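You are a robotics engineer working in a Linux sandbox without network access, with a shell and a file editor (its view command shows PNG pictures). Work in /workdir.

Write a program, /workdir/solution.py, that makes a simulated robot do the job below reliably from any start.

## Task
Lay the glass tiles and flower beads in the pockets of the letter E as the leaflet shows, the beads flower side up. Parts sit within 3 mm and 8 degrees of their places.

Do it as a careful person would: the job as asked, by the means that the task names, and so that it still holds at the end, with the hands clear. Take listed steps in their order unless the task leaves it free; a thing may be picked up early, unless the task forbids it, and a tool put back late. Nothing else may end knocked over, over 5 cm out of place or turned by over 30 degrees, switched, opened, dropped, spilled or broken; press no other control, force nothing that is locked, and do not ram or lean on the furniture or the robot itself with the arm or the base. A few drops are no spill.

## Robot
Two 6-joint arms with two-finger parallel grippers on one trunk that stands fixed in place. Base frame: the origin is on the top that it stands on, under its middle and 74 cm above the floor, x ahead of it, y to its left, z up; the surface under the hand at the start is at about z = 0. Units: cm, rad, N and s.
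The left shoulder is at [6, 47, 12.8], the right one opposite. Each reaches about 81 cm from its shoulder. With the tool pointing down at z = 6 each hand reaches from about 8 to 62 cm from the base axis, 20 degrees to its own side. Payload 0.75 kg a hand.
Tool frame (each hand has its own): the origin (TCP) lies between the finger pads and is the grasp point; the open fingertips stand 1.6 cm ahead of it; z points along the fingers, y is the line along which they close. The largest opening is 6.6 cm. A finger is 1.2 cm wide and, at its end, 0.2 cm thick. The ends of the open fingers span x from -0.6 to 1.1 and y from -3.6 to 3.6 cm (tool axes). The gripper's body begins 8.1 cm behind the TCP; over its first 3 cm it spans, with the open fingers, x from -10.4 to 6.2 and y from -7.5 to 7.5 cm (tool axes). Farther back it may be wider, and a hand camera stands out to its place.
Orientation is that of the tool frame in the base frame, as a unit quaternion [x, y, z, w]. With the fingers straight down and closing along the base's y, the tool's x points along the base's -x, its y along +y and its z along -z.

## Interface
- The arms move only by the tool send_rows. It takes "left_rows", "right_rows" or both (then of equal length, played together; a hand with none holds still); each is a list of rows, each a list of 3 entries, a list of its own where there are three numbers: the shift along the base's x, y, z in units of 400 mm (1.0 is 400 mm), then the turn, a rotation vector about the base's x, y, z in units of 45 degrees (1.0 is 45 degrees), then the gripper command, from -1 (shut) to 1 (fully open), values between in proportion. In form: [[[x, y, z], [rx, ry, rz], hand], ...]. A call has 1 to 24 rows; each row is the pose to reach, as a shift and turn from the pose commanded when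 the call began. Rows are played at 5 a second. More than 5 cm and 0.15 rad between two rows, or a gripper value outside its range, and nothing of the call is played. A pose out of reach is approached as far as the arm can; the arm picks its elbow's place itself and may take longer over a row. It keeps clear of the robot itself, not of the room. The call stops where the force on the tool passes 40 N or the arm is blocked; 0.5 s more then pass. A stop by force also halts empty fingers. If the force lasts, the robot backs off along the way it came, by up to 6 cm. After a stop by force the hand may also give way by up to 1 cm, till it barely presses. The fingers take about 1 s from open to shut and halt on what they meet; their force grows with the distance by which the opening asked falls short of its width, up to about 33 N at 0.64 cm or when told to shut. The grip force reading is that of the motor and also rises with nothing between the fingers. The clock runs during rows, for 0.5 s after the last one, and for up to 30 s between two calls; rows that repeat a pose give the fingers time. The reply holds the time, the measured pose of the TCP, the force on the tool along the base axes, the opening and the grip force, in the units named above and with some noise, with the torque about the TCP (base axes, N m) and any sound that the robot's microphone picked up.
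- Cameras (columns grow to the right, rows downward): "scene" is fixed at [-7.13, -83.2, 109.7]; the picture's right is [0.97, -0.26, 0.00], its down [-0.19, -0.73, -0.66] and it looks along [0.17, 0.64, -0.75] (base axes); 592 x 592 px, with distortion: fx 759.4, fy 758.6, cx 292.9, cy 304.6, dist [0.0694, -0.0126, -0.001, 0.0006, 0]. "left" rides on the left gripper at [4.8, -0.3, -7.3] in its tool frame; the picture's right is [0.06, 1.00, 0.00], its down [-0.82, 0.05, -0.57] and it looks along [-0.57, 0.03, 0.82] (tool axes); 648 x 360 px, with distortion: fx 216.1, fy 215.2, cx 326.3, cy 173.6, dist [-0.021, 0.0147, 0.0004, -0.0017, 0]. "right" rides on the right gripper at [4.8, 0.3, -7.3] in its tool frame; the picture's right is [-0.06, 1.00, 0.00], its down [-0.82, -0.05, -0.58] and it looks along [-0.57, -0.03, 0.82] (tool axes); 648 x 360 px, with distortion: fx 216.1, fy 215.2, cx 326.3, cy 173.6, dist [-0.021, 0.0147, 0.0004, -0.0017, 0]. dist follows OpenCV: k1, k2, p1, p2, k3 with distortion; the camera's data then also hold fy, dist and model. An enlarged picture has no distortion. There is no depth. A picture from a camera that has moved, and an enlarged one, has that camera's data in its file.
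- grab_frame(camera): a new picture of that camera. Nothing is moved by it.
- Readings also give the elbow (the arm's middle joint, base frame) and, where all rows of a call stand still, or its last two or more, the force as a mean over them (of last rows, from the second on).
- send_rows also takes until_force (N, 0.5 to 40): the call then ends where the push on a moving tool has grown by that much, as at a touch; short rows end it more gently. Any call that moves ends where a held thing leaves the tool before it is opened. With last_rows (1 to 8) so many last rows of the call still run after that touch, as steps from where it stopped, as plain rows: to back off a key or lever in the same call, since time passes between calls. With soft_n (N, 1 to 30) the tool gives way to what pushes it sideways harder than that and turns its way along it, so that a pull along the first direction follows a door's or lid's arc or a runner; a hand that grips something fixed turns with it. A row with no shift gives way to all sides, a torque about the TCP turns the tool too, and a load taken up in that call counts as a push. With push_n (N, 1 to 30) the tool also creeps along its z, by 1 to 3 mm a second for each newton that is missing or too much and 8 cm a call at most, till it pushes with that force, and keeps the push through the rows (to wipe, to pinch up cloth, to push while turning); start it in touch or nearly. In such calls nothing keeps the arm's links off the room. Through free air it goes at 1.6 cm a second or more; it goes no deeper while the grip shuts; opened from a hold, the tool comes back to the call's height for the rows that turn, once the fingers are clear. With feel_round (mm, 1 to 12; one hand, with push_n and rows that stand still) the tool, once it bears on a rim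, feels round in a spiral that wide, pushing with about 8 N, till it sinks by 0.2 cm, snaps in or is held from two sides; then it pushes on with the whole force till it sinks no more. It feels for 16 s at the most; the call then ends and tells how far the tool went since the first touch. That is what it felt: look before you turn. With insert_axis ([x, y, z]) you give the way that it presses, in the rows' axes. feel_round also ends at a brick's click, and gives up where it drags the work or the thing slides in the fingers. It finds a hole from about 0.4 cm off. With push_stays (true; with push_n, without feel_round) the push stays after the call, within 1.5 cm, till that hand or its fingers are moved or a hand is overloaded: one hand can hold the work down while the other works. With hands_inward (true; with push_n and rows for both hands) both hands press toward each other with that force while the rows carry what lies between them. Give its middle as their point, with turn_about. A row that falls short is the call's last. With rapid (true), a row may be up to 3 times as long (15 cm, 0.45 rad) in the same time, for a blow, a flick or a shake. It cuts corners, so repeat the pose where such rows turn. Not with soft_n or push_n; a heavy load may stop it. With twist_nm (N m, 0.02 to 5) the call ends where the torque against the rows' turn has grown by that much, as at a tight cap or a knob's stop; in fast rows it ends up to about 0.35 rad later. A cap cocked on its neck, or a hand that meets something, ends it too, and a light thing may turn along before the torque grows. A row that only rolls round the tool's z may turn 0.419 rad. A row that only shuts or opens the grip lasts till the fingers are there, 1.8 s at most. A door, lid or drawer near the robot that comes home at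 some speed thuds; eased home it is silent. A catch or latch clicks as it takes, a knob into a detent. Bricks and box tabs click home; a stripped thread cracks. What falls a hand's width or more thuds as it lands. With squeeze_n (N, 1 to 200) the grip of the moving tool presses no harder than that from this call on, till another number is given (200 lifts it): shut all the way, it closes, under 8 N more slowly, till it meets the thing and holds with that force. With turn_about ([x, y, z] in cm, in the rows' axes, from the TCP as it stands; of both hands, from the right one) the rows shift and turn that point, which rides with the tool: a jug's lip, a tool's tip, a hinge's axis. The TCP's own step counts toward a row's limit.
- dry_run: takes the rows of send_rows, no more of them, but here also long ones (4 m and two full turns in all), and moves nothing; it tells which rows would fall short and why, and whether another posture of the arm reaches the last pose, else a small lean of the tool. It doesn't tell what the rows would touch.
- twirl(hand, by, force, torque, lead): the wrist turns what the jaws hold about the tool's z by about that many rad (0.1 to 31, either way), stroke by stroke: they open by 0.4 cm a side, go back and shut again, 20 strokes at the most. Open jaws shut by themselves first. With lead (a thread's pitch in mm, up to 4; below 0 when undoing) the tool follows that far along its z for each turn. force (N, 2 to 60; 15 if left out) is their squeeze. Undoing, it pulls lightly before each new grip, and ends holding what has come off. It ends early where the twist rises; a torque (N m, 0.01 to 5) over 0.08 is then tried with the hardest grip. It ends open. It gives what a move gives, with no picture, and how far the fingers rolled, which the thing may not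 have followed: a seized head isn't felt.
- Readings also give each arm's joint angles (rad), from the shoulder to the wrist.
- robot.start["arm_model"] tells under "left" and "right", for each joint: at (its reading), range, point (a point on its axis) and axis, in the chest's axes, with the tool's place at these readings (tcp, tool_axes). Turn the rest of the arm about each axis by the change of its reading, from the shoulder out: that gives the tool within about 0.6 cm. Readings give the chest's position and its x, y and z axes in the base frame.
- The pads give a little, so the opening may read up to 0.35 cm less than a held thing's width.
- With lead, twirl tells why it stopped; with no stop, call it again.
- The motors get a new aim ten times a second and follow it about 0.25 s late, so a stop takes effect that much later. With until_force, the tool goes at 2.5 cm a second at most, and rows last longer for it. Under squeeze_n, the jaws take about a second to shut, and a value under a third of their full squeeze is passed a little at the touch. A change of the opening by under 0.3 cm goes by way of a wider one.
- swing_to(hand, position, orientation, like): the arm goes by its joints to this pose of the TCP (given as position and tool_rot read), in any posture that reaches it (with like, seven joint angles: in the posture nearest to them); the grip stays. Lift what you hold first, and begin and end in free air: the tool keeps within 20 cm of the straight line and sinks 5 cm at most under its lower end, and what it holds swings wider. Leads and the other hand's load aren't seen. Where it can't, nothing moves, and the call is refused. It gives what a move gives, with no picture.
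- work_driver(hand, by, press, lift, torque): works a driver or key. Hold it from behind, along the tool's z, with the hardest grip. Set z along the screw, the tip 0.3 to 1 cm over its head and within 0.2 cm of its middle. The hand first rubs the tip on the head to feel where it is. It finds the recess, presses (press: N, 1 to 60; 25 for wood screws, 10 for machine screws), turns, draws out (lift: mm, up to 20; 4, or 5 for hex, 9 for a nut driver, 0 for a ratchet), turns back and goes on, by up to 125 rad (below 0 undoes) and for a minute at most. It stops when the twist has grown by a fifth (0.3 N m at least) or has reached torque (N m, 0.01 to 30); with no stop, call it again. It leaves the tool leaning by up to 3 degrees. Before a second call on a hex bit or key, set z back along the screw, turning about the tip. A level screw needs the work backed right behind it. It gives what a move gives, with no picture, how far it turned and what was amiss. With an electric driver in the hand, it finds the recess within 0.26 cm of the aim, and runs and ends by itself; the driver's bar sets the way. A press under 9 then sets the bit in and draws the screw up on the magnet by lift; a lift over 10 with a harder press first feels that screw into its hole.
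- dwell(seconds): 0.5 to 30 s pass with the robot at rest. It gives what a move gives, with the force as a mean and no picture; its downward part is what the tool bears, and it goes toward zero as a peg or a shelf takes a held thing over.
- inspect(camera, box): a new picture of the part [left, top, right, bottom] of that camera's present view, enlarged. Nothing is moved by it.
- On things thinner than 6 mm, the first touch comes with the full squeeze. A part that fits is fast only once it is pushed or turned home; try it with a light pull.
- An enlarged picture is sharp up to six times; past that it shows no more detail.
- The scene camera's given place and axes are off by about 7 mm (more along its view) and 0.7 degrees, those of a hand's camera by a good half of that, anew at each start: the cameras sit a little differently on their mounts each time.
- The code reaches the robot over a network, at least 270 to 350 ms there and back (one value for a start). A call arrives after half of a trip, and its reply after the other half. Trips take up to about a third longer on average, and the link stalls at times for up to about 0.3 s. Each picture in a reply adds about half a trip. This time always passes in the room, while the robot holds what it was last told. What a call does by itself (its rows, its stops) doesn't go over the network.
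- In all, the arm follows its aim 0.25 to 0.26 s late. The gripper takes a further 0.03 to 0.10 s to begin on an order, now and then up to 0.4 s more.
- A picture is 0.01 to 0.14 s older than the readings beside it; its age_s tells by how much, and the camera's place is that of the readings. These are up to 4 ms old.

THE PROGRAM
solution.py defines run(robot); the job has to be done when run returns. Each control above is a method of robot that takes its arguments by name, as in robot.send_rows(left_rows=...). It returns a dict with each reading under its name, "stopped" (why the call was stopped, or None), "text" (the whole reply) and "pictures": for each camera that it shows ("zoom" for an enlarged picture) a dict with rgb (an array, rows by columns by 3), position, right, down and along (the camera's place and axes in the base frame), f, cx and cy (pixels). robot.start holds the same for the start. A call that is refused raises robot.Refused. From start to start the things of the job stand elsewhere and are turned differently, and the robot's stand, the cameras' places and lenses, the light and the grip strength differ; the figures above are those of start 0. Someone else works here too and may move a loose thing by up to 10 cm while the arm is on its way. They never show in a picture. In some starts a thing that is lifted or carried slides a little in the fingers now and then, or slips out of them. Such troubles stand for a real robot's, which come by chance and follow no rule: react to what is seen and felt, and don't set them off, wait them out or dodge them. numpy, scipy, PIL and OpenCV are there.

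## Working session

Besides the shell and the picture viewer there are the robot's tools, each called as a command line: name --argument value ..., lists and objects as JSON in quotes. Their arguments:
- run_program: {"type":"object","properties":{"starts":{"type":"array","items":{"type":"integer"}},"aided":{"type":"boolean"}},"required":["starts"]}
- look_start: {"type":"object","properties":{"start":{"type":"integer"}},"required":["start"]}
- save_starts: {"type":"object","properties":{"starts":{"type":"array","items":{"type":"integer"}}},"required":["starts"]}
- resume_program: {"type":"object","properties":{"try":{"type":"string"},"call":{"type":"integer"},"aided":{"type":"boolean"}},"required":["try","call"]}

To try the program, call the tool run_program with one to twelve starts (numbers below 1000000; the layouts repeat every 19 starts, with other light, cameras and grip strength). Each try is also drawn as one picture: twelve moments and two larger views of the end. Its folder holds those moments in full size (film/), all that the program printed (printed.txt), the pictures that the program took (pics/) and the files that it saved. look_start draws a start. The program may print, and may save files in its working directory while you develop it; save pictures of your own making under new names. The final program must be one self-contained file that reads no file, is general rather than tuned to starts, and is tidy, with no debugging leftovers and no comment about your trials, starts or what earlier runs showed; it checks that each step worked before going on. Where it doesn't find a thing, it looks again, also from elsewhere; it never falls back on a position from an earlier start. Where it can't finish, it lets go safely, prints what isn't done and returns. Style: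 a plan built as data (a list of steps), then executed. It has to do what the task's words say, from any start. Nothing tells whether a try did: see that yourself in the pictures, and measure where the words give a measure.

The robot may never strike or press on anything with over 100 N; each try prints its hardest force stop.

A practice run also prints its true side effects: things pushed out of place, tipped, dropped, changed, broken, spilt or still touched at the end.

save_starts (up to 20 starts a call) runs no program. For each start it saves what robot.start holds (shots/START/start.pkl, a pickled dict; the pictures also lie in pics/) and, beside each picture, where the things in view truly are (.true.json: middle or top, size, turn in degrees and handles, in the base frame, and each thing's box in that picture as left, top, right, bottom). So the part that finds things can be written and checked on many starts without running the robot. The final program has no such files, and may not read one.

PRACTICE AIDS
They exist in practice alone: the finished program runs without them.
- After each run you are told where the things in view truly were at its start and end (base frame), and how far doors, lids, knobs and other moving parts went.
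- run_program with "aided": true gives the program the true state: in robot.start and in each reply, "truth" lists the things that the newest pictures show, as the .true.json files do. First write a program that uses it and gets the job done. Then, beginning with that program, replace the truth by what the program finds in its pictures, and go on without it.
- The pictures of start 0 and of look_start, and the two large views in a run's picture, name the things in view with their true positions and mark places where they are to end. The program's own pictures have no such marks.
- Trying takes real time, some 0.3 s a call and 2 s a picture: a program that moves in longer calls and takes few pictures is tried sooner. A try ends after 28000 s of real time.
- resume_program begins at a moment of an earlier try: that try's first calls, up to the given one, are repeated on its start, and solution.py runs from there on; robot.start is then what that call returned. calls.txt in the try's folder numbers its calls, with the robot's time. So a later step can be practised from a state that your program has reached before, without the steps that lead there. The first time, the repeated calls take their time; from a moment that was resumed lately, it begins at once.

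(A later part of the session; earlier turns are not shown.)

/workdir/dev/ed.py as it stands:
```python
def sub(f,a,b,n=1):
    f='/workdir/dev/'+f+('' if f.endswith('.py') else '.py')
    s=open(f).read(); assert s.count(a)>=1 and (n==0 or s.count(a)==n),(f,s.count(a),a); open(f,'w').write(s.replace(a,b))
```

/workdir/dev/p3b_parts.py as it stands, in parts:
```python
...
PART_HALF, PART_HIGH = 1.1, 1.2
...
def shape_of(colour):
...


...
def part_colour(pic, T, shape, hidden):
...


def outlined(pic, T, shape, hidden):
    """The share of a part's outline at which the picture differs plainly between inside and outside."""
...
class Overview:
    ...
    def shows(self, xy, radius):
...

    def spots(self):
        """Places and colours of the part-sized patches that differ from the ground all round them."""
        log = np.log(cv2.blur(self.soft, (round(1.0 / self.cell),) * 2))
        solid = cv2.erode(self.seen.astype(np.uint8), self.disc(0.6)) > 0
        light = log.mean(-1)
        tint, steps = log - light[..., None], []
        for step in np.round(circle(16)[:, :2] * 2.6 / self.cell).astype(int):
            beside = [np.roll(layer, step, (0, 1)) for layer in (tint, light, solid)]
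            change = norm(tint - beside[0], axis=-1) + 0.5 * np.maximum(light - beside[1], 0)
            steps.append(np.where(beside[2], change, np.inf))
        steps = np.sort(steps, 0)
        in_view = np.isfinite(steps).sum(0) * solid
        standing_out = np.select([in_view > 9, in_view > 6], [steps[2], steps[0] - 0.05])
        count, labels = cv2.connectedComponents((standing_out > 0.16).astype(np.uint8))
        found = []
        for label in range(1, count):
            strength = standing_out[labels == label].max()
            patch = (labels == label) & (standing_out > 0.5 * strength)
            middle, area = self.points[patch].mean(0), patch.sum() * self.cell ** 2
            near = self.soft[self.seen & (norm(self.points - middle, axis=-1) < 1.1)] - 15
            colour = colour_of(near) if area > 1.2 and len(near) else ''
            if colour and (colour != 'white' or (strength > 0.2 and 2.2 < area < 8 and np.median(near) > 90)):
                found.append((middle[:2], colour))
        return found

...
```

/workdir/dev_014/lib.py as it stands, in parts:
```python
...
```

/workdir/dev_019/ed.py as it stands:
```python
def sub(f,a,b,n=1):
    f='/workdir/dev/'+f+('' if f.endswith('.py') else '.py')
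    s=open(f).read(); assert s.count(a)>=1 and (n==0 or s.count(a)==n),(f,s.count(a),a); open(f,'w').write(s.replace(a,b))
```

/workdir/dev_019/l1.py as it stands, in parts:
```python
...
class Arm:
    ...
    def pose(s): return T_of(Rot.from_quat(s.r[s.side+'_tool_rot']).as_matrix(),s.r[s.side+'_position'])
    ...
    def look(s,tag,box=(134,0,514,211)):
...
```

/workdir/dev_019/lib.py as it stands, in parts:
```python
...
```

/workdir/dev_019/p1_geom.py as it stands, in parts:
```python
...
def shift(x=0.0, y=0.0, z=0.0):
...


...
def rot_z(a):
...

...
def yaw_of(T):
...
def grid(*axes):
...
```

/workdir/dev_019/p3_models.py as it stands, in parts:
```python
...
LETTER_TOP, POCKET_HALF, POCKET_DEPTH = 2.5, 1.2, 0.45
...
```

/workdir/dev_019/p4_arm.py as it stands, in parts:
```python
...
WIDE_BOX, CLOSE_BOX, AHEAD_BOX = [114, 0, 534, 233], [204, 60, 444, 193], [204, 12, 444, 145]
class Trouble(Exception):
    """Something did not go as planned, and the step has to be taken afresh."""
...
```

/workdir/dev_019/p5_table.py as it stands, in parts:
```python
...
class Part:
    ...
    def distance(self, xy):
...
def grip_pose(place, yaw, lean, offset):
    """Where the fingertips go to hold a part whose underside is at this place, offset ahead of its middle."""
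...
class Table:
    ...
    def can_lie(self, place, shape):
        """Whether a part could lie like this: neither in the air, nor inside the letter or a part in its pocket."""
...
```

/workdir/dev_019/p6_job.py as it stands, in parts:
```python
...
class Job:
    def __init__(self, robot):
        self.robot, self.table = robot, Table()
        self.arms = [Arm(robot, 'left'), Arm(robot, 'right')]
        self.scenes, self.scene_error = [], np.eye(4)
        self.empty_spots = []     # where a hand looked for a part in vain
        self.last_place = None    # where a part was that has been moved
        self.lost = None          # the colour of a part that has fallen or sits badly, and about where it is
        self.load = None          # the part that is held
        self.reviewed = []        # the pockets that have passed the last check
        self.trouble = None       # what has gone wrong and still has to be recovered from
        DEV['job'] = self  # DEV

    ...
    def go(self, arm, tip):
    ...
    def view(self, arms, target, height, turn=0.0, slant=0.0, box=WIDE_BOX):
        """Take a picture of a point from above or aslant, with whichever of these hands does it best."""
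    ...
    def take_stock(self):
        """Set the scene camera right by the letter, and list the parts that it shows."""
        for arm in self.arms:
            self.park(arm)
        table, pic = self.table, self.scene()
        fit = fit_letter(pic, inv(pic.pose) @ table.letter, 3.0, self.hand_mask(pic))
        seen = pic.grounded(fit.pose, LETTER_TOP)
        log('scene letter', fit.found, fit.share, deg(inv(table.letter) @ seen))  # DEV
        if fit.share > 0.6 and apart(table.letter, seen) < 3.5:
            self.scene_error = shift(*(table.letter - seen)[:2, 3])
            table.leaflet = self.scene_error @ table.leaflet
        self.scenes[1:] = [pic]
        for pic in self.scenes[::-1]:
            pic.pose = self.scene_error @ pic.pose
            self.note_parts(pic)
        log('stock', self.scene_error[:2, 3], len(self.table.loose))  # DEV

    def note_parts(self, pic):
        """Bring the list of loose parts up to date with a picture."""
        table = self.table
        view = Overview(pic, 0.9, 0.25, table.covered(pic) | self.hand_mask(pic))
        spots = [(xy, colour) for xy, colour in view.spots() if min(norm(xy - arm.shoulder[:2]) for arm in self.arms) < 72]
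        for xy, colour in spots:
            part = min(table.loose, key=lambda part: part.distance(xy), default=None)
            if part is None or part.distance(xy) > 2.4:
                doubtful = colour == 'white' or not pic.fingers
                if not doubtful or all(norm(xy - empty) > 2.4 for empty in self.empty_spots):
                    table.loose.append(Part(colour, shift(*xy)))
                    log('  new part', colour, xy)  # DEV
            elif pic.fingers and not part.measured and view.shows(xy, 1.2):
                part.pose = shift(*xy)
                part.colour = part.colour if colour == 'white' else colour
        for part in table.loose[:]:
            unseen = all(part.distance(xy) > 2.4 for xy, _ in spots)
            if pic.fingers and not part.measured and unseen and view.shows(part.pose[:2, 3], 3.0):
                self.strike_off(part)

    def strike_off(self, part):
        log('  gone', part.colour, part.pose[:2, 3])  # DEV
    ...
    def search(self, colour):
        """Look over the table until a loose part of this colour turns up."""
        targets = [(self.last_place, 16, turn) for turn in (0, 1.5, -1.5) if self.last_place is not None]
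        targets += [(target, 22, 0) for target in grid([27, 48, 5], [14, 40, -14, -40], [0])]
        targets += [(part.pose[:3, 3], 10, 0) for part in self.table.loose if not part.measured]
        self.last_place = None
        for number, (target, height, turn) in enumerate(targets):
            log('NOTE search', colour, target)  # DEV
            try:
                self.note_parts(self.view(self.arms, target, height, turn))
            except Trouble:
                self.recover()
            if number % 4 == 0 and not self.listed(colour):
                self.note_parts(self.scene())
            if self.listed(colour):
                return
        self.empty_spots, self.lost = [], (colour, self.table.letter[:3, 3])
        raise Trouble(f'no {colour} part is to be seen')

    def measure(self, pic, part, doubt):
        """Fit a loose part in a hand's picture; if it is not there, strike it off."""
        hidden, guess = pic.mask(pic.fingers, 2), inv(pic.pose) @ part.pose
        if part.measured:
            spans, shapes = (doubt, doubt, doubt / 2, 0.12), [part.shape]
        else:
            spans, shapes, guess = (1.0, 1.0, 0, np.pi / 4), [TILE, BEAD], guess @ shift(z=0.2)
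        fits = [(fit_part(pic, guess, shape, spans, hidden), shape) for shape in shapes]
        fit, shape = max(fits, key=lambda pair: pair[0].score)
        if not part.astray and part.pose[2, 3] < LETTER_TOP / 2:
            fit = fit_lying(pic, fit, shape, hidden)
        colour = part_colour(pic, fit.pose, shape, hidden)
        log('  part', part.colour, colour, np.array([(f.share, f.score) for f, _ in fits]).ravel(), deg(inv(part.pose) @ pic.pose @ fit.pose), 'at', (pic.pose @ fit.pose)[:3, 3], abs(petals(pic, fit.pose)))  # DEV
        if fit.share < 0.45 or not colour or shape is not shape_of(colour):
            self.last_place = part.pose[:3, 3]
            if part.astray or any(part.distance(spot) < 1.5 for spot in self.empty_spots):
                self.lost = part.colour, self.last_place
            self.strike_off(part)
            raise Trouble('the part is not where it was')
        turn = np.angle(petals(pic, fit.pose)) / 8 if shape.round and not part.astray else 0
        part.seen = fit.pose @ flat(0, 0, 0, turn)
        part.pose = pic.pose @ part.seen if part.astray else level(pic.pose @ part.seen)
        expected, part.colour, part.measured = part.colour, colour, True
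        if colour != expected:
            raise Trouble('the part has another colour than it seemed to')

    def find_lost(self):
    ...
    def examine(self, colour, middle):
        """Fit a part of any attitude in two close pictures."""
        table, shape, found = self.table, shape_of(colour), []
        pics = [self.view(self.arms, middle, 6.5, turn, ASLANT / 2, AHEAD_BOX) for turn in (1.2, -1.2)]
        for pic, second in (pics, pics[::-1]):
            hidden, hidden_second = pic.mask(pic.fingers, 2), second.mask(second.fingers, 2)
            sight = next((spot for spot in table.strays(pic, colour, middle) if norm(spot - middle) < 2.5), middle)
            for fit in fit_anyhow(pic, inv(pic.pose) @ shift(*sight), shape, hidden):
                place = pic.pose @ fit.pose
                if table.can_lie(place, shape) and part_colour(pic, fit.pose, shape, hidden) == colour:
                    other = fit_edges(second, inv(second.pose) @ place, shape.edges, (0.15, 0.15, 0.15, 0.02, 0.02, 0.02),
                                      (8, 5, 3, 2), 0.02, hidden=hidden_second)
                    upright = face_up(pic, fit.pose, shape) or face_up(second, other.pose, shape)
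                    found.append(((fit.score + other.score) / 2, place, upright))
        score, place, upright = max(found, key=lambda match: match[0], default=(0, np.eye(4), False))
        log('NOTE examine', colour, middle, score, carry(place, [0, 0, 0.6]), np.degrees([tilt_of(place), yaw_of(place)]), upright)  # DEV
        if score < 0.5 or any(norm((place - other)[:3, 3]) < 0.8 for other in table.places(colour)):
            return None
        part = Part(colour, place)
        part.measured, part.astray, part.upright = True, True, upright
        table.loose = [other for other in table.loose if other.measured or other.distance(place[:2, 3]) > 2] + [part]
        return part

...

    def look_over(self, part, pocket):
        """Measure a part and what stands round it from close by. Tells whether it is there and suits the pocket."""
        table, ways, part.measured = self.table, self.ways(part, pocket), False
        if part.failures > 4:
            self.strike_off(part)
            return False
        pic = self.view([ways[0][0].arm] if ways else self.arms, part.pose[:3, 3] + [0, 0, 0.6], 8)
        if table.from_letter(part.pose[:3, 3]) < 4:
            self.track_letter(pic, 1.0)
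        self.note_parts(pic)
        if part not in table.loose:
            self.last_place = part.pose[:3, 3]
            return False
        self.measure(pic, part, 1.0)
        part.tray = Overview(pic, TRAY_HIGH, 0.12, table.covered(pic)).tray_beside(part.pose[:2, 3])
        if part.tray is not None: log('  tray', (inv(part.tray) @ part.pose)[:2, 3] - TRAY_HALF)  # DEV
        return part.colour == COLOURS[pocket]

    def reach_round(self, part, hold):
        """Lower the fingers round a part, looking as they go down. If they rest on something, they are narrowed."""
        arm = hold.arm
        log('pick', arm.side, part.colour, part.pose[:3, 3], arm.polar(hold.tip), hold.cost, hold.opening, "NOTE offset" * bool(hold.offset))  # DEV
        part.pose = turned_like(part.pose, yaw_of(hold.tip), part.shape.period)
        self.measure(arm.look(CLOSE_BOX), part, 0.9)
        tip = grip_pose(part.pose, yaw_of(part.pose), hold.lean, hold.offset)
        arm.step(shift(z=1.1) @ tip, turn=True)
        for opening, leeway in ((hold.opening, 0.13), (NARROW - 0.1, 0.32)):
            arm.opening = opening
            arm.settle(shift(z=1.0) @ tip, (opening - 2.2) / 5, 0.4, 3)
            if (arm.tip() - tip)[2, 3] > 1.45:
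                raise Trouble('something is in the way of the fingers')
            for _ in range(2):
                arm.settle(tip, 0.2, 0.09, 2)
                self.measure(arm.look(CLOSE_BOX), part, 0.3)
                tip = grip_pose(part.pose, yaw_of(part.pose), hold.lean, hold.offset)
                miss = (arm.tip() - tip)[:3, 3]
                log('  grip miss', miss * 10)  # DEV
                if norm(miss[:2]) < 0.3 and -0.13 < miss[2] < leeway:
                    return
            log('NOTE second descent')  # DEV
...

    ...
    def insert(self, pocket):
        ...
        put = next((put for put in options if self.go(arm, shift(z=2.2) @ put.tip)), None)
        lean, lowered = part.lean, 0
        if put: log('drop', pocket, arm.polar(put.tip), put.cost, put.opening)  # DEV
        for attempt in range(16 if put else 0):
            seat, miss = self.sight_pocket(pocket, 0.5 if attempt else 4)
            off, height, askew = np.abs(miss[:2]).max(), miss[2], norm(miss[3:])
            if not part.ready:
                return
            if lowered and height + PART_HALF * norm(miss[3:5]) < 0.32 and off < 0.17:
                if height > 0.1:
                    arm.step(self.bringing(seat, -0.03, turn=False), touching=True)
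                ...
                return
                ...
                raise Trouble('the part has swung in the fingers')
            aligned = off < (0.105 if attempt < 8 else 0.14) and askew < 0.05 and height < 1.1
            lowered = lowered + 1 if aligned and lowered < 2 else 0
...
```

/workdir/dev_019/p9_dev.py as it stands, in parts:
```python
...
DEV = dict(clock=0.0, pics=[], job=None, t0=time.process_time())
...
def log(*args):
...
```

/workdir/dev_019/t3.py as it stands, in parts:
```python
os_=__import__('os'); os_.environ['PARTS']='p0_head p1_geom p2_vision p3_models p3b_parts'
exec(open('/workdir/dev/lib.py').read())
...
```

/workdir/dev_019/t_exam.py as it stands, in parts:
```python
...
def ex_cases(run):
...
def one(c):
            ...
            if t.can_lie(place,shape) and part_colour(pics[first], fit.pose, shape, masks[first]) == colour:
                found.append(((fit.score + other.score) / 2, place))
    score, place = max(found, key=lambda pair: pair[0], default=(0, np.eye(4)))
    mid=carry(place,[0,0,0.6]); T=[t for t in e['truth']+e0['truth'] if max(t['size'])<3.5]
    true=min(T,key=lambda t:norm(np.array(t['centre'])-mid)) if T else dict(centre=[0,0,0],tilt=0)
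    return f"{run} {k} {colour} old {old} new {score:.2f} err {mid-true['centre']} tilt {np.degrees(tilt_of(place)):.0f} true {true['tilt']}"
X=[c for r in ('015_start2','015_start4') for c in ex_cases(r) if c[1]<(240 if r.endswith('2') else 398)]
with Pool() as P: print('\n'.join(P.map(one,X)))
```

```bash
cd /workdir && head -20 dev/t_lost.py; python3 - <<'EOF'
exec(open('/workdir/dev/ed.py').read())
sub('t_exam',"found.append(((fit.score + other.score) / 2, place))","found.append(((fit.score + other.score) / 2, place, outlined(pics[first],fit.pose,shape,masks[first]), outlined(pics[second],other.pose,shape,masks[second])))")
sub('t_exam',"score, place = max(found, key=lambda pair: pair[0], default=(0, np.eye(4)))","score, place, o1, o2 = max(found, key=lambda pair: pair[0], default=(0, np.eye(4), 0, 0))")
sub('t_exam',"T=[t for t in e['truth']+e0['truth'] if","T=[t for t in (e['truth'] or [])+(e0['truth'] or []) if")
sub('t_exam',"""return f"{run} {k} {colour} old {old} new {score:.2f} err""","""return '' if score<0.36 else f"{run} {k} {colour} old {old} new {score:.2f} out {o1:.2f} {o2:.2f} err""")
sub('t_exam',"X=[c for r in ('015_start2','015_start4') for c in ex_cases(r) if c[1]<(240 if r.endswith('2') else 398)]","X=[c for r in ('015_start2','015_start4','016_start13','016_start16','016_start18','019_start35','019_start11') for c in ex_cases(r) if c[1]<(240 if r.endswith('t2') else 398)]")
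sub('t_exam',"print('\\n'.join(P.map(one,X)))","print('\\n'.join(filter(None,P.map(one,X))))")
EOF
time python3 dev/t_exam.py
```

```text
exec(open('/workdir/dev/t_seat.py').read().split("def cases(")[0])
def lost_cases(run):
    out=[];L=open(f'/workdir/runs/{run}/log.txt').read().splitlines(); P,F=runpics(run); colour=None; near=None; seen=0
    for i,l in enumerate(L):
        m=re.search(r'===== lay a (\w+) part in pocket \((\d), (\d)\)',l)
        if m: colour=m[1]; pocket=(int(m[2]),int(m[3])); seen=0
        if '===== check' in l: break
        m=re.search(r'NOTE INJECT \w+ \[(.*?)\]',l)
        if m: near=np.array(m[1].split(),float)
        if re.search(r'TROUBLE (injected slip|the part does not sit|no \w+ part is)',l):
            k=int(l.split()[1][1:])+1; e=P[k]
            if 'injected' not in l: near=(e['letter']@seat_in_letter(pocket))[:3,3] if 'sit' in l else e['letter'][:3,3]
            T=[np.array(t['centre']) for t in e['truth'][1:] if max(t['size'])<3.5]
            T=[c for c in T if all(norm(c[:2]-(e['letter']@seat_in_letter(p))[:2,3])>0.6 for p in e['filled'])]
            if T: out.append((run,k,colour,near,min(T,key=lambda c:norm(c[:2]-near[:2]))))
    return out
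def setup(c):
    run,k,colour,near,true=c
    if run not in CACHE: CACHE[run]=runpics(run)
    e,pic=getpic(*CACHE[run],k); t=Table(); t.letter,t.leaflet,t.filled=e['letter'],e['leaflet'],e['filled']
015_start2 34 green old 0.7 new 0.70 out 1.00 1.00 err [ 0.05 -0.01 -0.08] tilt 0 true 0
015_start2 41 green old 0.87 new 0.86 out 1.00 1.00 err [ 0.18 -0.03 -0.1 ] tilt 1 true 0
015_start2 87 yellow old 0.81 new 0.82 out 1.00 1.00 err [ 0.05 -0.12 -0.01] tilt 0 true 0
015_start2 119 yellow old 0.84 new 0.85 out 1.00 1.00 err [ 0.07 -0.03  0.01] tilt 2 true 0
015_start2 158 blue old 0.69 new 0.68 out 1.00 1.00 err [ 0.06 -0.09 -0.09] tilt 15 true 17
015_start2 180 red old 0.74 new 0.74 out 1.00 1.00 err [ 0.11 -0.02 -0.14] tilt 0 true 0
015_start4 18 green old 0.93 new 0.92 out 1.00 1.00 err [ 0.01 -0.22 -0.01] tilt 0 true 0
015_start4 41 green old 0.79 new 0.68 out 1.00 1.00 err [ 0.12 -0.3   0.06] tilt 14 true 14
015_start4 75 green old 0.4 new 0.85 out 0.98 0.77 err [ 0.08 -0.05  0.25] tilt 90 true 90
015_start4 79 green old 0.42 new 0.42 out 0.67 0.61 err [-2.89  2.35 -0.18] tilt 60 true 17
015_start4 84 green old 0.4 new 0.40 out 0.50 0.56 err [-2.75  2.85 -1.52] tilt 2 true 0
015_start4 86 green old 0.46 new 0.46 out 0.52 0.52 err [-2.77  2.57 -2.03] tilt 8 true 17
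015_start4 105 green old 0.87 new 0.87 out 1.00 1.00 err [ 0.03 -0.15  0.05] tilt 1 true 0
015_start4 130 yellow old 0.71 new 0.81 out 1.00 1.00 err [ 0.  -0.3  0.1] tilt 19 true 18
015_start4 153 yellow old 0.89 new 0.89 out 1.00 1.00 err [ 0.07 -0.14  0.03] tilt 1 true 0
015_start4 177 yellow old 0.89 new 0.79 out 1.00 1.00 err [ 0.13 -0.21 -0.01] tilt 15 true 16
015_start4 207 yellow old 0.93 new 0.93 out 0.98 1.00 err [ 0.12 -0.12  0.03] tilt 22 true 22
015_start4 241 blue old 0.8 new 0.80 out 1.00 0.92 err [ 0.05 -0.19 -0.02] tilt 2 true 0
015_start4 270 red old 0.71 new 0.73 out 1.00 1.00 err [-0.08 -3.02  0.16] tilt 14 true 0
015_start4 303 red old 0.51 new 0.80 out 0.94 1.00 err [-0.01 -0.02 -0.07] tilt 16 true 17
015_start4 331 white old 0.81 new 0.80 out 1.00 1.00 err [ 0.22 -0.24  0.04] tilt 0 true 0
015_start4 357 white old 0.91 new 0.91 out 1.00 1.00 err [-0.34  0.09  0.04] tilt 1 true 0
015_start4 393 white old 0.49 new 0.70 out 0.97 0.67 err [ 0.01 -0.35  0.8 ] tilt 17 true 17
016_start13 184 red old 0.49 new 0.49 out 1.00 1.00 err [16.57  6.74  3.15] tilt 8 true 0
016_start13 191 red old 0.52 new 0.52 out 1.00 1.00 err [16.64  6.8   2.76] tilt 15 true 0
016_start13 252 yellow old 0.58 new 0.58 out 0.98 1.00 err [22.25 15.91  2.79] tilt 13 true 0
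016_start16 16 green old 0.77 new 0.77 out 1.00 1.00 err [32.66 33.18  0.53] tilt 0 true 0
016_start18 28 green old 0.87 new 0.87 out 1.00 1.00 err [39.24 -4.3   0.92] tilt 1 true 0
019_start35 93 green old 0.44 new 0.44 out 0.67 0.44 err [30.93 -5.91  2.62] tilt 92 true 0
019_start35 98 green old 0.51 new 0.51 out 0.59 0.75 err [17.06 -0.15  2.13] tilt 84 true 0
real	1m22.308s
user	2m30.467s
sys	0m2.361s
```

```bash
cd /workdir && python3 - <<'EOF'
exec(open('/workdir/dev/ed.py').read())
# overexposed whites stand out more than they read
sub('p3b_parts','''        tint, steps = log - light[..., None], []
''','''        tint, steps = log - light[..., None], []
        light += 0.2 * (log.min(-1) > np.log(262))      # what is overexposed is brighter than it reads
''')
# presence test
sub('p6_job','''        """Fit a loose part in a hand's picture; if it is not there, strike it off."""''',
'''        """Fit a loose part in a hand's picture. Tells whether it is there and of the colour that it seemed to have."""''')
sub('p6_job','''        if fit.share < 0.45 or not colour or shape is not shape_of(colour):
            self.last_place = part.pose[:3, 3]
''','''        log('  outlined', fit.share, outlined(pic, fit.pose, shape, hidden))  # DEV
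        if fit.share + outlined(pic, fit.pose, shape, hidden) < 1.2 or not colour or shape is not shape_of(colour):
            self.last_place = part.pose[:3, 3]
''')
sub('p6_job','''            self.strike_off(part)
            raise Trouble('the part is not where it was')
''','''            self.strike_off(part)
            return False
''')
sub('p6_job','''        if colour != expected:
            raise Trouble('the part has another colour than it seemed to')
''','''        return colour == expected
''')
sub('p6_job','''    def note_parts(self, pic):
        """Bring the list of loose parts up to date with a picture."""''','''    def note_parts(self, pic, spared=None):
        """Bring the list of loose parts up to date with a picture. A spared part stays on it, seen or not."""''')
sub('p6_job','''            elif pic.fingers and not part.measured and view.shows(xy, 1.2):
                part.pose = shift(*xy)
''','''            elif pic.fingers and view.shows(xy, 1.2) and (not part.measured or part.colour == 'white' != colour):
                part.pose, part.measured = shift(*xy), False
''')
sub('p6_job','''            unseen = all(part.distance(xy) > 2.4 for xy, _ in spots)
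''','''            unseen = part is not spared and all(part.distance(xy) > 2.4 for xy, _ in spots)
''')
sub('p6_job','''    def look_over(self, part, pocket):
        """Measure a part and what stands round it from close by. Tells whether it is there and suits the pocket."""
        table, ways, part.measured''','''    def look_over(self, part, pocket):
        """Measure a part and what stands round it from close by. Tells whether it is there and suits the pocket."""
        table, ways, part.measured''')
sub('p6_job','''        self.note_parts(pic)
        if part not in table.loose:
            self.last_place = part.pose[:3, 3]
            return False
        self.measure(pic, part, 1.0)
        part.tray''','''        self.note_parts(pic, part)
        if not self.measure(pic, part, 1.0):
            return False
        part.tray''')
sub('p6_job','''    def reach_round(self, part, hold):''','''    def sight_part(self, part, hold, doubt):
        """Look at a part from between the fingers, and tell where their tips have to go."""
        if not self.measure(hold.arm.look(CLOSE_BOX), part, doubt):
            raise Trouble('the part is not where it was')
        return grip_pose(part.pose, yaw_of(part.pose), hold.lean, hold.offset)

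    def reach_round(self, part, hold):''')
sub('p6_job','''        self.measure(arm.look(CLOSE_BOX), part, 0.9)
        tip = grip_pose(part.pose, yaw_of(part.pose), hold.lean, hold.offset)
''','''        tip = self.sight_part(part, hold, 0.9)
''')
sub('p6_job','''                self.measure(arm.look(CLOSE_BOX), part, 0.3)
                tip = grip_pose(part.pose, yaw_of(part.pose), hold.lean, hold.offset)
''','''                tip = self.sight_part(part, hold, 0.3)
''')
sub('p6_job','''                if table.can_lie(place, shape) and part_colour(pic, fit.pose, shape, hidden) == colour:
''','''                if (table.can_lie(place, shape) and outlined(pic, fit.pose, shape, hidden) > 0.8
                        and part_colour(pic, fit.pose, shape, hidden) == colour):
''')
sub('p6_job','if score < 0.5 or any(','if score < 0.42 or any(')
# denser search, different each time
sub('p6_job','''        """Look over the table until a loose part of this colour turns up."""
        targets = [(self.last_place, 16, turn) for turn in (0, 1.5, -1.5) if self.last_place is not None]
        targets += [(target, 22, 0) for target in grid([27, 48, 5], [14, 40, -14, -40], [0])]
        targets += [(part.pose[:3, 3], 10, 0) for part in self.table.loose if not part.measured]
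        self.last_place = None
''','''        """Look over the table until a loose part of this colour turns up. After a search in vain, the views differ."""
        offset, askance = 6 * rot_z(2.4 * self.searches)[0] * bool(self.searches), 0.8 * np.sin(2 * self.searches)
        targets = [(self.last_place, 16, turn) for turn in (0, 1.5, -1.5) if self.last_place is not None]
        targets += [(spot + offset, 22, askance) for spot in grid([22, 36, 6, 50], [12, 35, -12, -35], [0])]
        targets += [(part.pose[:3, 3], 10, askance) for part in self.table.loose if not part.measured]
        self.last_place = None
''')
sub('p6_job','''        self.empty_spots, self.lost = [], (colour, self.table.letter[:3, 3])
''','''        self.searches += 1
        self.empty_spots, self.lost = [], (colour, self.table.letter[:3, 3])
''')
sub('p6_job','''        self.last_place = None    # where a part was that has been moved
''','''        self.searches = 0         # how often the whole table has been searched in vain
        self.last_place = None    # where a part was that has been moved
''')
# insertion: learn from resting on the rim
sub('p6_job','''        lean, lowered = part.lean, 0
''','''        lean, lowered, bias = part.lean, 0, np.zeros(2)
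''')
sub('p6_job','for attempt in range(16 if put else 0):','for attempt in range(20 if put else 0):')
sub('p6_job','''            off, height, askew = np.abs(miss[:2]).max(), miss[2], norm(miss[3:])
            if not part.ready:
                return
            if lowered and height + PART_HALF * norm(miss[3:5]) < 0.32 and off < 0.17:
''','''            height, askew = miss[2], norm(miss[3:])
            if not part.ready:
                return
            if lowered and height + PART_HALF * norm(miss[3:5]) < 0.32 and np.abs(miss[:2]).max() < 0.17:
''')
sub('p6_job','''            aligned = off < (0.105''','''            if lowered and height < POCKET_DEPTH + 0.08:      # it rests on the rim: aim off the other way
                bias = np.clip(0.7 * bias - 0.5 * miss[:2], -0.09, 0.09)
                log('  bias', bias * 10)  # DEV
            seat, off = seat @ shift(*bias), np.abs(miss[:2] - bias).max()
            aligned = off < (0.105''')
EOF
sed -n '/# checking/,/# the steps/p' dev/p6_job.py; sed -n '/^def fit_seated/,/^def fit_anyhow/p' dev/p3b_parts.py; cat dev/t_seat.py | head -50
```

```text
    # checking

    def seated(self, pic, pockets):
        """Those of these pockets in which a picture shows the right part, lying flat and with any flower up."""
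        letter, hidden, good = self.track_letter(pic, 0.5), pic.mask(pic.fingers, 2), []
        for pocket in pockets if letter is not None else []:
            seat, shape = letter @ seat_in_letter(pocket), shape_of(COLOURS[pocket])
            uv = pic.pixels(carry(seat, shape.corners))
            if not pic.inside(uv).all() or np.mean(sample(hidden, uv)) > 0.3:
                continue
            fit = fit_seated(pic, seat, shape, hidden)
            log('SEATED?', pocket, np.array(DEV['seat'][:2]), *([part_colour(pic, fit.pose, shape, hidden), fit.share, deg(inv(seat) @ fit.pose), abs(petals(pic, fit.pose))] if fit else []))  # DEV
            if (fit and fit.share > 0.6 and np.abs(untwist(inv(seat) @ fit.pose) / [0.17, 0.17, 1, 1, 1, 0.12]).max() < 1
                    and part_colour(pic, fit.pose, shape, hidden) == COLOURS[pocket] and face_up(pic, fit.pose, shape)):
                good.append(pocket)
        return good

    def confirm(self, pocket):
        """Look at a filled pocket from several sides. If the part sits badly, the pocket counts as empty again."""
        for turn in (0, 1.2, -1.2):
            log('NOTE unconfirmed', pocket)  # DEV
            top = carry(self.table.seat(pocket), [0, 0, PART_HIGH])
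            if self.seated(self.view(self.arms, top, 5.5, turn, ASLANT), [pocket]):
                return
        self.table.filled.remove(pocket)
        self.lost = COLOURS[pocket], self.table.seat(pocket)[:3, 3]
        raise Trouble('the part does not sit in its pocket')

    # the steps
def fit_seated(pic, seat, shape, hidden):
    """The fit of a part that lies flat in a pocket, or None if it looks as if one side rested on the rim."""
    fine, model, turning = max(1.0, 0.03 * pic.f / norm(seat[:3, 3])), shape.sunk.edges, not shape.round
    sigma, tilted = (0.1, 0.1, 0.03, 0.005, 0.005, 0.05 if turning else 1e-4), []
    for angle in np.arange(8) * np.pi / 4:
        guess = seat @ twist([0, 0, PART_HIGH + POCKET_DEPTH / 2, *0.23 * rot_z(angle)[0]]) @ shift(z=-PART_HIGH)
        poses = nearby(guess, (0.5, 0.5, 0, 0.13 * turning), (0.06, 0.06, 1, 0.06))[0]
        tilted.append(poses[np.argmax(score_poses(pic, poses, model(guess), 1.3 * fine, 0.2, hidden=hidden))])
    lying = nearby(seat, (0.08, 0.08, 0, 0.05 * turning), (0.07, 0.07, 1, 0.04))[0]
    lying, tilted = (max((fit_edges(pic, start, model, sigma, (2, 2, 2), 0.02, hidden=hidden) for start in starts),
                         key=lambda fit: fit.score) for starts in (lying, tilted))
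    DEV['seat'] = (lying.score, lying.score - tilted.score, 0)  # DEV
    return lying if lying.score > tilted.score + 0.02 else None


def fit_anyhow(pic, middle, shape, hidden):
exec(open('/workdir/dev/show.py').read().split("if __name__")[0])
import re
from multiprocessing import Pool
cv2.setNumThreads(1)
COLOURS={p:c for c,ps in [('green', [(0, 0), (0, 2), (3, 2), (6, 0), (6, 2)]),('yellow', [(0, 1), (2, 0), (4, 0), (6, 1)]),('blue', [(3, 0), (3, 3)]), ('red', [(0, 3), (6, 3)]),('white', [(1, 0), (3, 1), (5, 0)])] for p in ps}
BAD={'015_start4':{(3,2):(67,612),(3,0):(232,999),(5,0):(388,999),(0,3):(265,271),(6,3):(298,304)},
     '015_start2':{(0,0):(21,516),(6,0):(61,451),(6,2):(74,999),(1,0):(217,999),(3,1):(224,999),(0,1):(82,88),(6,3):(0,0)}}
def cases(run):
    out=[]
    for l in open(f'/workdir/runs/{run}/log.txt'):
        m=re.match(r'\s*[\d.]+ p(\d+) SEATED\? \((\d), (\d)\)',l)
        if m:
            k,p=int(m[1]),(int(m[2]),int(m[3])); a,b=BAD.get(run,{}).get(p,(-1,-1))
            if (a,b)!=(0,0): out.append((run,k,p,a<=k<b))
    return out
CACHE={}
def prep(run,k,p):
    if run not in CACHE: CACHE[run]=runpics(run)
    e,pic=getpic(*CACHE[run],k)
    fit=fit_letter(pic,inv(pic.pose)@e['letter'],0.5,pic.mask(pic.fingers,3),e['filled'])
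    return pic,fit.pose@seat_in_letter(p),shape_of(COLOURS[p]),pic.mask(pic.fingers,2)
def one(c):
    run,k,p,bad=c; pic,seat,shape,hidden=prep(run,k,p)
    return test(pic,seat,shape,hidden)
def test(pic,seat,shape,hidden):
    flatfit=fit_part(pic, seat, shape.sunk, (0.15, 0.15, 0, 0.12), (0.1, 0.1, 0.002, 0.002, 0.002, 0.1), hidden)
    model=shape.sunk.details
    base=flatfit.pose@flat(0,0,0,np.angle(petals(pic,flatfit.pose))/8 if shape.round else 0)
    ranges=(3,2,2); fine=max(1.0,0.03*pic.f/norm(seat[:3,3]))
    f0=fit_edges(pic,base,model,(0.05,0.05,0.02,0.003,0.003,0.05),ranges,0.02,hidden=hidden)
    best=None
    for a in np.arange(8)*np.pi/4:
        T=pose(base[:3,:3],seat[:3,3])@shift(z=0.22+PART_HIGH)@twist([0,0,0,0.23*np.cos(a),0.23*np.sin(a),0])@shift(z=-PART_HIGH)
        poses=nearby(T,(0.5,0.5,0,0.0 if shape.round else 0.13),(0.06,0.06,1,0.06))[0]
        s=score_poses(pic,poses,model(T),1.3*fine,0.2,hidden=hidden)
        f=fit_edges(pic,poses[np.argmax(s)],model,(0.2,0.2,0.02,0.01,0.01,0.05),ranges,0.02,hidden=hidden)
        if best is None or f.score>best.score: best=f
    free=[fit_edges(pic,f.pose,model,(0.3,0.3,0.1,0.2,0.2,0.1),(3,2,2,2,2),0.02,hidden=hidden) for f in (f0,best)]
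    fr=max(free,key=lambda f:f.score)
    view=inv(seat)[:3,3]
    return f0.score,best.score,fr.score,np.degrees(tilt_of(inv(seat)@fr.pose)),np.degrees(tilt_of(inv(seat)@best.pose)),pic.f/norm(view),np.degrees(np.arccos(view[2]/norm(view)))
if __name__=='__main__':
    C=sum([cases(r) for r in sys.argv[1:]],[])
    with Pool() as P: R=np.array(P.map(one,C,8))
    pickle.dump((C,R),open('/tmp/seat.pkl','wb'))
    bad=np.array([c[3] for c in C]); col=np.array([COLOURS[c[2]] for c in C])
    for c in sorted(set(col)):
        for b in (False,True):
            r=R[(bad==b)&(col==c)]
            if len(r): print(c,b,len(r),'d',np.quantile(r[:,0]-r[:,1],[0,.05,.25,.5,.75,.95,1]),'s0',np.quantile(r[:,0],[0,.05,.5,.95,1]),'tilt',np.quantile(r[:,3],[0,.05,.5,.95,1]).round())
```

```bash
cd /workdir && for d in runs/019_*; do grep -A8 "NOTE unconfirmed" $d/log.txt | grep "NOTE unconfirmed\|SEATED" | sed "s/^/${d#runs/019_} /" | cut -c1-150; done | grep -A1 unconfirmed | grep SEATED; echo; grep -h "SEATED" runs/019_*/log.txt | python3 -c "
import sys,re,numpy as np
R=[]
for l in sys.stdin:
    m=re.search(r'\((\d), (\d)\) \[(.*?)\]',l); R.append([int(m[1]),int(m[2]),*map(float,m[3].split())])
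R=np.array(R); np.set_printoptions(precision=2,suppress=True)
for n,ps in dict(green=[(0,0),(0,2),(3,2),(6,0),(6,2)],yellow=[(0,1),(2,0),(4,0),(6,1)],blue=[(3,0),(3,3)],red=[(0,3),(6,3)],white=[(1,0),(3,1),(5,0)]).items():
    r=R[[tuple(x[:2]) in ps for x in R]]; print(n,len(r),np.quantile(r[:,2],[0,.1,.5]),np.sort(r[:,3])[:8],np.median(r[:,3]))
"
```

```text
start11  517.2 p157 SEATED? (0, 3) [0.48 0.01]
start11  521.8 p158 SEATED? (0, 3) [0.65 0.26] red 0.82 [ 0.69 -0.7  -0.09  0.03 -0.03  0.  ] 0.95
start11 1503.7 p373 SEATED? (5, 0) [0.64 0.11] white 0.80 [ 0.34  0.75 -0.03  0.04 -0.1  -0.46] 0.03
start11 1519.7 p377 SEATED? (3, 3) [0.72 0.3 ] blue 0.86 [ 1.34  0.18  0.06 -0.02  0.12  0.  ] 0.93
start11 1523.2 p378 SEATED? (0, 3) [0.68 0.25] red 0.79 [ 0.59 -0.62 -0.14 -0.03 -0.04  0.  ] 0.92
start11 1526.7 p379 SEATED? (6, 3) [0.66 0.19] red 0.77 [ 0.32 -0.58 -0.02 -0.01 -0.04  0.  ] 0.96
start27  393.7 p107 SEATED? (6, 1) [0.68 0.08] yellow 0.74 [ 0.61 -0.41  0.03 -0.02 -0.13  0.74] 0.16
start27  673.5 p192 SEATED? (6, 0) [0.76 0.24] green 0.81 [ 0.58  0.26 -0.   -0.03 -0.    0.63] 0.14
start27  676.8 p193 SEATED? (2, 0) [0.82 0.27] yellow 0.94 [ 0.83  0.24  0.1   0.01  0.01 -0.23] 0.06
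start27  680.7 p194 SEATED? (6, 1) [0.68 0.1 ] yellow 0.75 [ 0.36 -0.24 -0.03 -0.1  -0.1   0.24] 0.15
start27  684.1 p195 SEATED? (3, 0) [0.7  0.24] blue 0.81 [ 0.39  0.16  0.01 -0.01  0.03 -0.  ] 0.95
start27  686.9 p196 SEATED? (5, 0) [0.71 0.16] white 0.82 [-0.52 -0.62  0.32  0.05 -0.05  0.01] 0.22
start32  351.1 p105 SEATED? (4, 0) [0.63 0.14] yellow 0.76 [ 0.56  0.58 -0.01  0.01  0.08  0.18] 0.16
start32  654.8 p200 SEATED? (6, 0) [0.73 0.22] green 0.87 [ 0.85 -0.14 -0.25 -0.07  0.1   0.2 ] 0.23
start32  658.3 p201 SEATED? (2, 0) [0.7  0.16] yellow 0.79 [ 0.23 -0.07 -0.01  0.02  0.09  0.23] 0.08
start32  661.2 p202 SEATED? (4, 0) [0.68 0.21] yellow 0.81 [ 0.75  0.64 -0.07 -0.02  0.05  0.5 ] 0.08
start32  663.9 p203 SEATED? (3, 0) [0.67 0.21] blue 0.79 [ 0.11 -0.63 -0.11 -0.01  0.05 -0.  ] 0.95
start32  666.7 p204 SEATED? (5, 0) [ 0.49 -0.01]
start32  671.4 p205 SEATED? (5, 0) [0.9  0.24] white 1.00 [-0.73 -0.73  0.13 -0.03 -0.03 -0.21] 0.11
start33  367.2 p92 SEATED? (4, 0) [0.73 0.19] yellow 0.88 [ 0.36 -0.58 -0.12 -0.08  0.02  0.4 ] 0.07
start33  746.2 p194 SEATED? (6, 0) [0.78 0.25] green 0.90 [ 0.11  0.21  0.04 -0.02  0.07 -0.34] 0.10
start33  757.0 p195 SEATED? (3, 3) [0.71 0.27] blue 0.88 [-0.1   0.75 -0.05 -0.01 -0.05 -0.  ] 0.95
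start35  707.2 p169 SEATED? (6, 1) [0.65 0.1 ] yellow 0.73 [ 0.61  0.04  0.13  0.03  0.04 -0.06] 0.04
start35  910.9 p223 SEATED? (1, 0) [ 0.27 -0.21]
start35  915.8 p224 SEATED? (1, 0) [0.75 0.16] white 0.84 [ 0.92  0.02  0.21 -0.03  0.07  0.23] 0.08
start35 1021.0 p254 SEATED? (3, 3) [ 0.38 -0.18]
start35 1031.7 p255 SEATED? (3, 3) [0.78 0.32] blue 0.85 [-0.44 -0.29  0.2   0.08 -0.01 -0.  ] 0.85
start35 1042.7 p256 SEATED? (6, 3) [0.71 0.23] red 0.82 [-0.8   0.87  0.   -0.03 -0.03 -0.  ] 0.94
start40  773.6 p211 SEATED? (6, 0) [0.68 0.15] green 0.78 [ 0.45 -0.46 -0.24 -0.07  0.1  -0.08] 0.21
start40  777.4 p212 SEATED? (2, 0) [0.73 0.2 ] yellow 0.79 [ 0.22  0.32 -0.14 -0.06  0.15 -0.04] 0.16
start40  780.5 p213 SEATED? (3, 0) [0.67 0.26] blue 0.81 [-0.61 -0.67 -0.07 -0.    0.02  0.  ] 0.94
start40  783.9 p214 SEATED? (5, 0) [0.61 0.1 ] white 0.69 [ 0.8  -0.78  0.19  0.03  0.02 -0.01] 0.13

green 60 [0.6  0.66 0.76] [0.03 0.04 0.05 0.05 0.05 0.06 0.07 0.07] 0.16
yellow 53 [0.56 0.63 0.73] [-0.07 -0.03 -0.02  0.01  0.02  0.02  0.03  0.04] 0.13
blue 25 [0.38 0.61 0.71] [-0.18  0.02  0.08  0.11  0.11  0.12  0.13  0.13] 0.18
red 26 [0.4  0.63 0.7 ] [-0.11  0.01  0.06  0.08  0.09  0.1   0.11  0.12] 0.19
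white 41 [0.27 0.55 0.71] [-0.21 -0.09 -0.05 -0.01 -0.    0.02  0.03  0.03] 0.11
```

```bash
cd /workdir && grep "p22[2-4] \|p25[3-5] " runs/019_start35/log.txt | cut -c1-150; python3 dev/show.py 019_start35 2 1.0 223 254 224 255
```

```text
 899.9 p222   letter 79 0.98 [ 0.16 -0.31 -0.2   0.09  0.36 -0.12]
 899.9 p222 SEATED? (1, 0) [ 0.66 -0.  ]
 899.9 p222 NOTE unconfirmed (1, 0)
 905.7 p222    went left [25.  0. 24.  0.  0.] 18 [-1.98  7.58 -5.15]
 910.9 p222    went right [57.11  1.13  5.5   0.    0.38] 19 [1.94 2.21 4.01]
 910.9 p223   letter 91 1.00 [-3.73  4.62 -5.53  0.38 -0.04  0.  ]
 910.9 p223 SEATED? (1, 0) [ 0.27 -0.21]
 910.9 p223 NOTE unconfirmed (1, 0)
 915.8 p223    went right [56.78  1.16  5.5   1.17  0.38] 13 [ 1.48  2.84 -8.85]
 915.8 p224   letter 109 1.00 [ 1.63 -4.78 -0.82  0.34 -0.05 -0.12]
 915.8 p224 SEATED? (1, 0) [0.75 0.16] white 0.84 [ 0.92  0.02  0.21 -0.03  0.07  0.23] 0.08
 915.8 p224 ===== lay the white tile of row 4, column 2
 915.8 p224 choose (3, 1) white [[0.0, 3.1, 0.5, 3.1, 1.6], [0.2, 3.3, 0.7, 2.3, 1.9]]
 922.0 p224    went right [25.  0. 24.  0.  0.] 17 [ -4.58  -5.56 -12.36]
 926.4 p224    went left [39.73 -1.54  8.    0.49  0.  ] 15 [-2.59 -5.63  0.09]
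1017.4 p253   letter 101 0.99 [-2.08  0.05  1.03  0.39 -0.07  0.05]
1017.4 p253 SEATED? (6, 2) [0.65 0.03] green 0.74 [-0.48  0.62 -0.13 -0.02 -0.11 -0.4 ] 0.09
1017.4 p253 SEATED? (6, 1) [0.72 0.12] yellow 0.76 [0.71 0.22 0.13 0.01 0.05 0.09] 0.22
1017.4 p253 ===== put right the green tile of row 1, column 1
1017.4 p253 ===== put right the green tile of row 1, column 3
1017.4 p253 ===== put right the green tile of row 4, column 3
1017.4 p253 ===== put right the green tile of row 7, column 1
1017.4 p253 ===== put right the green tile of row 7, column 3
1017.4 p253 ===== put right the yellow tile of row 1, column 2
1017.4 p253 ===== put right the yellow tile of row 3, column 1
1017.4 p253 ===== put right the yellow tile of row 5, column 1
1017.4 p253 ===== put right the yellow tile of row 7, column 2
1017.4 p253 ===== put right the blue bead of row 4, column 1
1017.4 p253 ===== put right the blue bead of row 4, column 4
1017.4 p253 NOTE unconfirmed (3, 3)
1021.0 p253    went right [46.76  1.16  5.5   0.01  0.38] 5 [ 0.73 -0.7   3.01]
1021.0 p254   letter 117 0.92 [ 5.33 -2.85  1.28 -0.06  0.22  0.33]
1021.0 p254 SEATED? (3, 3) [ 0.38 -0.18]
1021.0 p254 NOTE unconfirmed (3, 3)
1026.3 p254    went right [25.  0. 24.  0.  0.] 16 [ 0.63 -4.02 -2.76]
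1031.7 p254    went left [56.1  -1.23  5.5   1.18  0.38] 20 [1.22 0.18 5.38]
1031.7 p255   letter 106 0.98 [-0.58  0.19 -1.24  0.45 -0.36 -0.31]
1031.7 p255 SEATED? (3, 3) [0.78 0.32] blue 0.85 [-0.44 -0.29  0.2   0.08 -0.01 -0.  ] 0.85
1031.7 p255 ===== put right the red bead of row 1, column 4
1031.7 p255 ===== put right the red bead of row 7, column 4
1031.7 p255 NOTE unconfirmed (6, 3)
1037.9 p255    went left [25.  0. 24.  0.  0.] 20 [ -4.03  -0.8  -12.42]
1042.7 p255    went right [43.04  1.36  5.5   0.01  0.38] 17 [-3.13 -1.86 -2.88]
```

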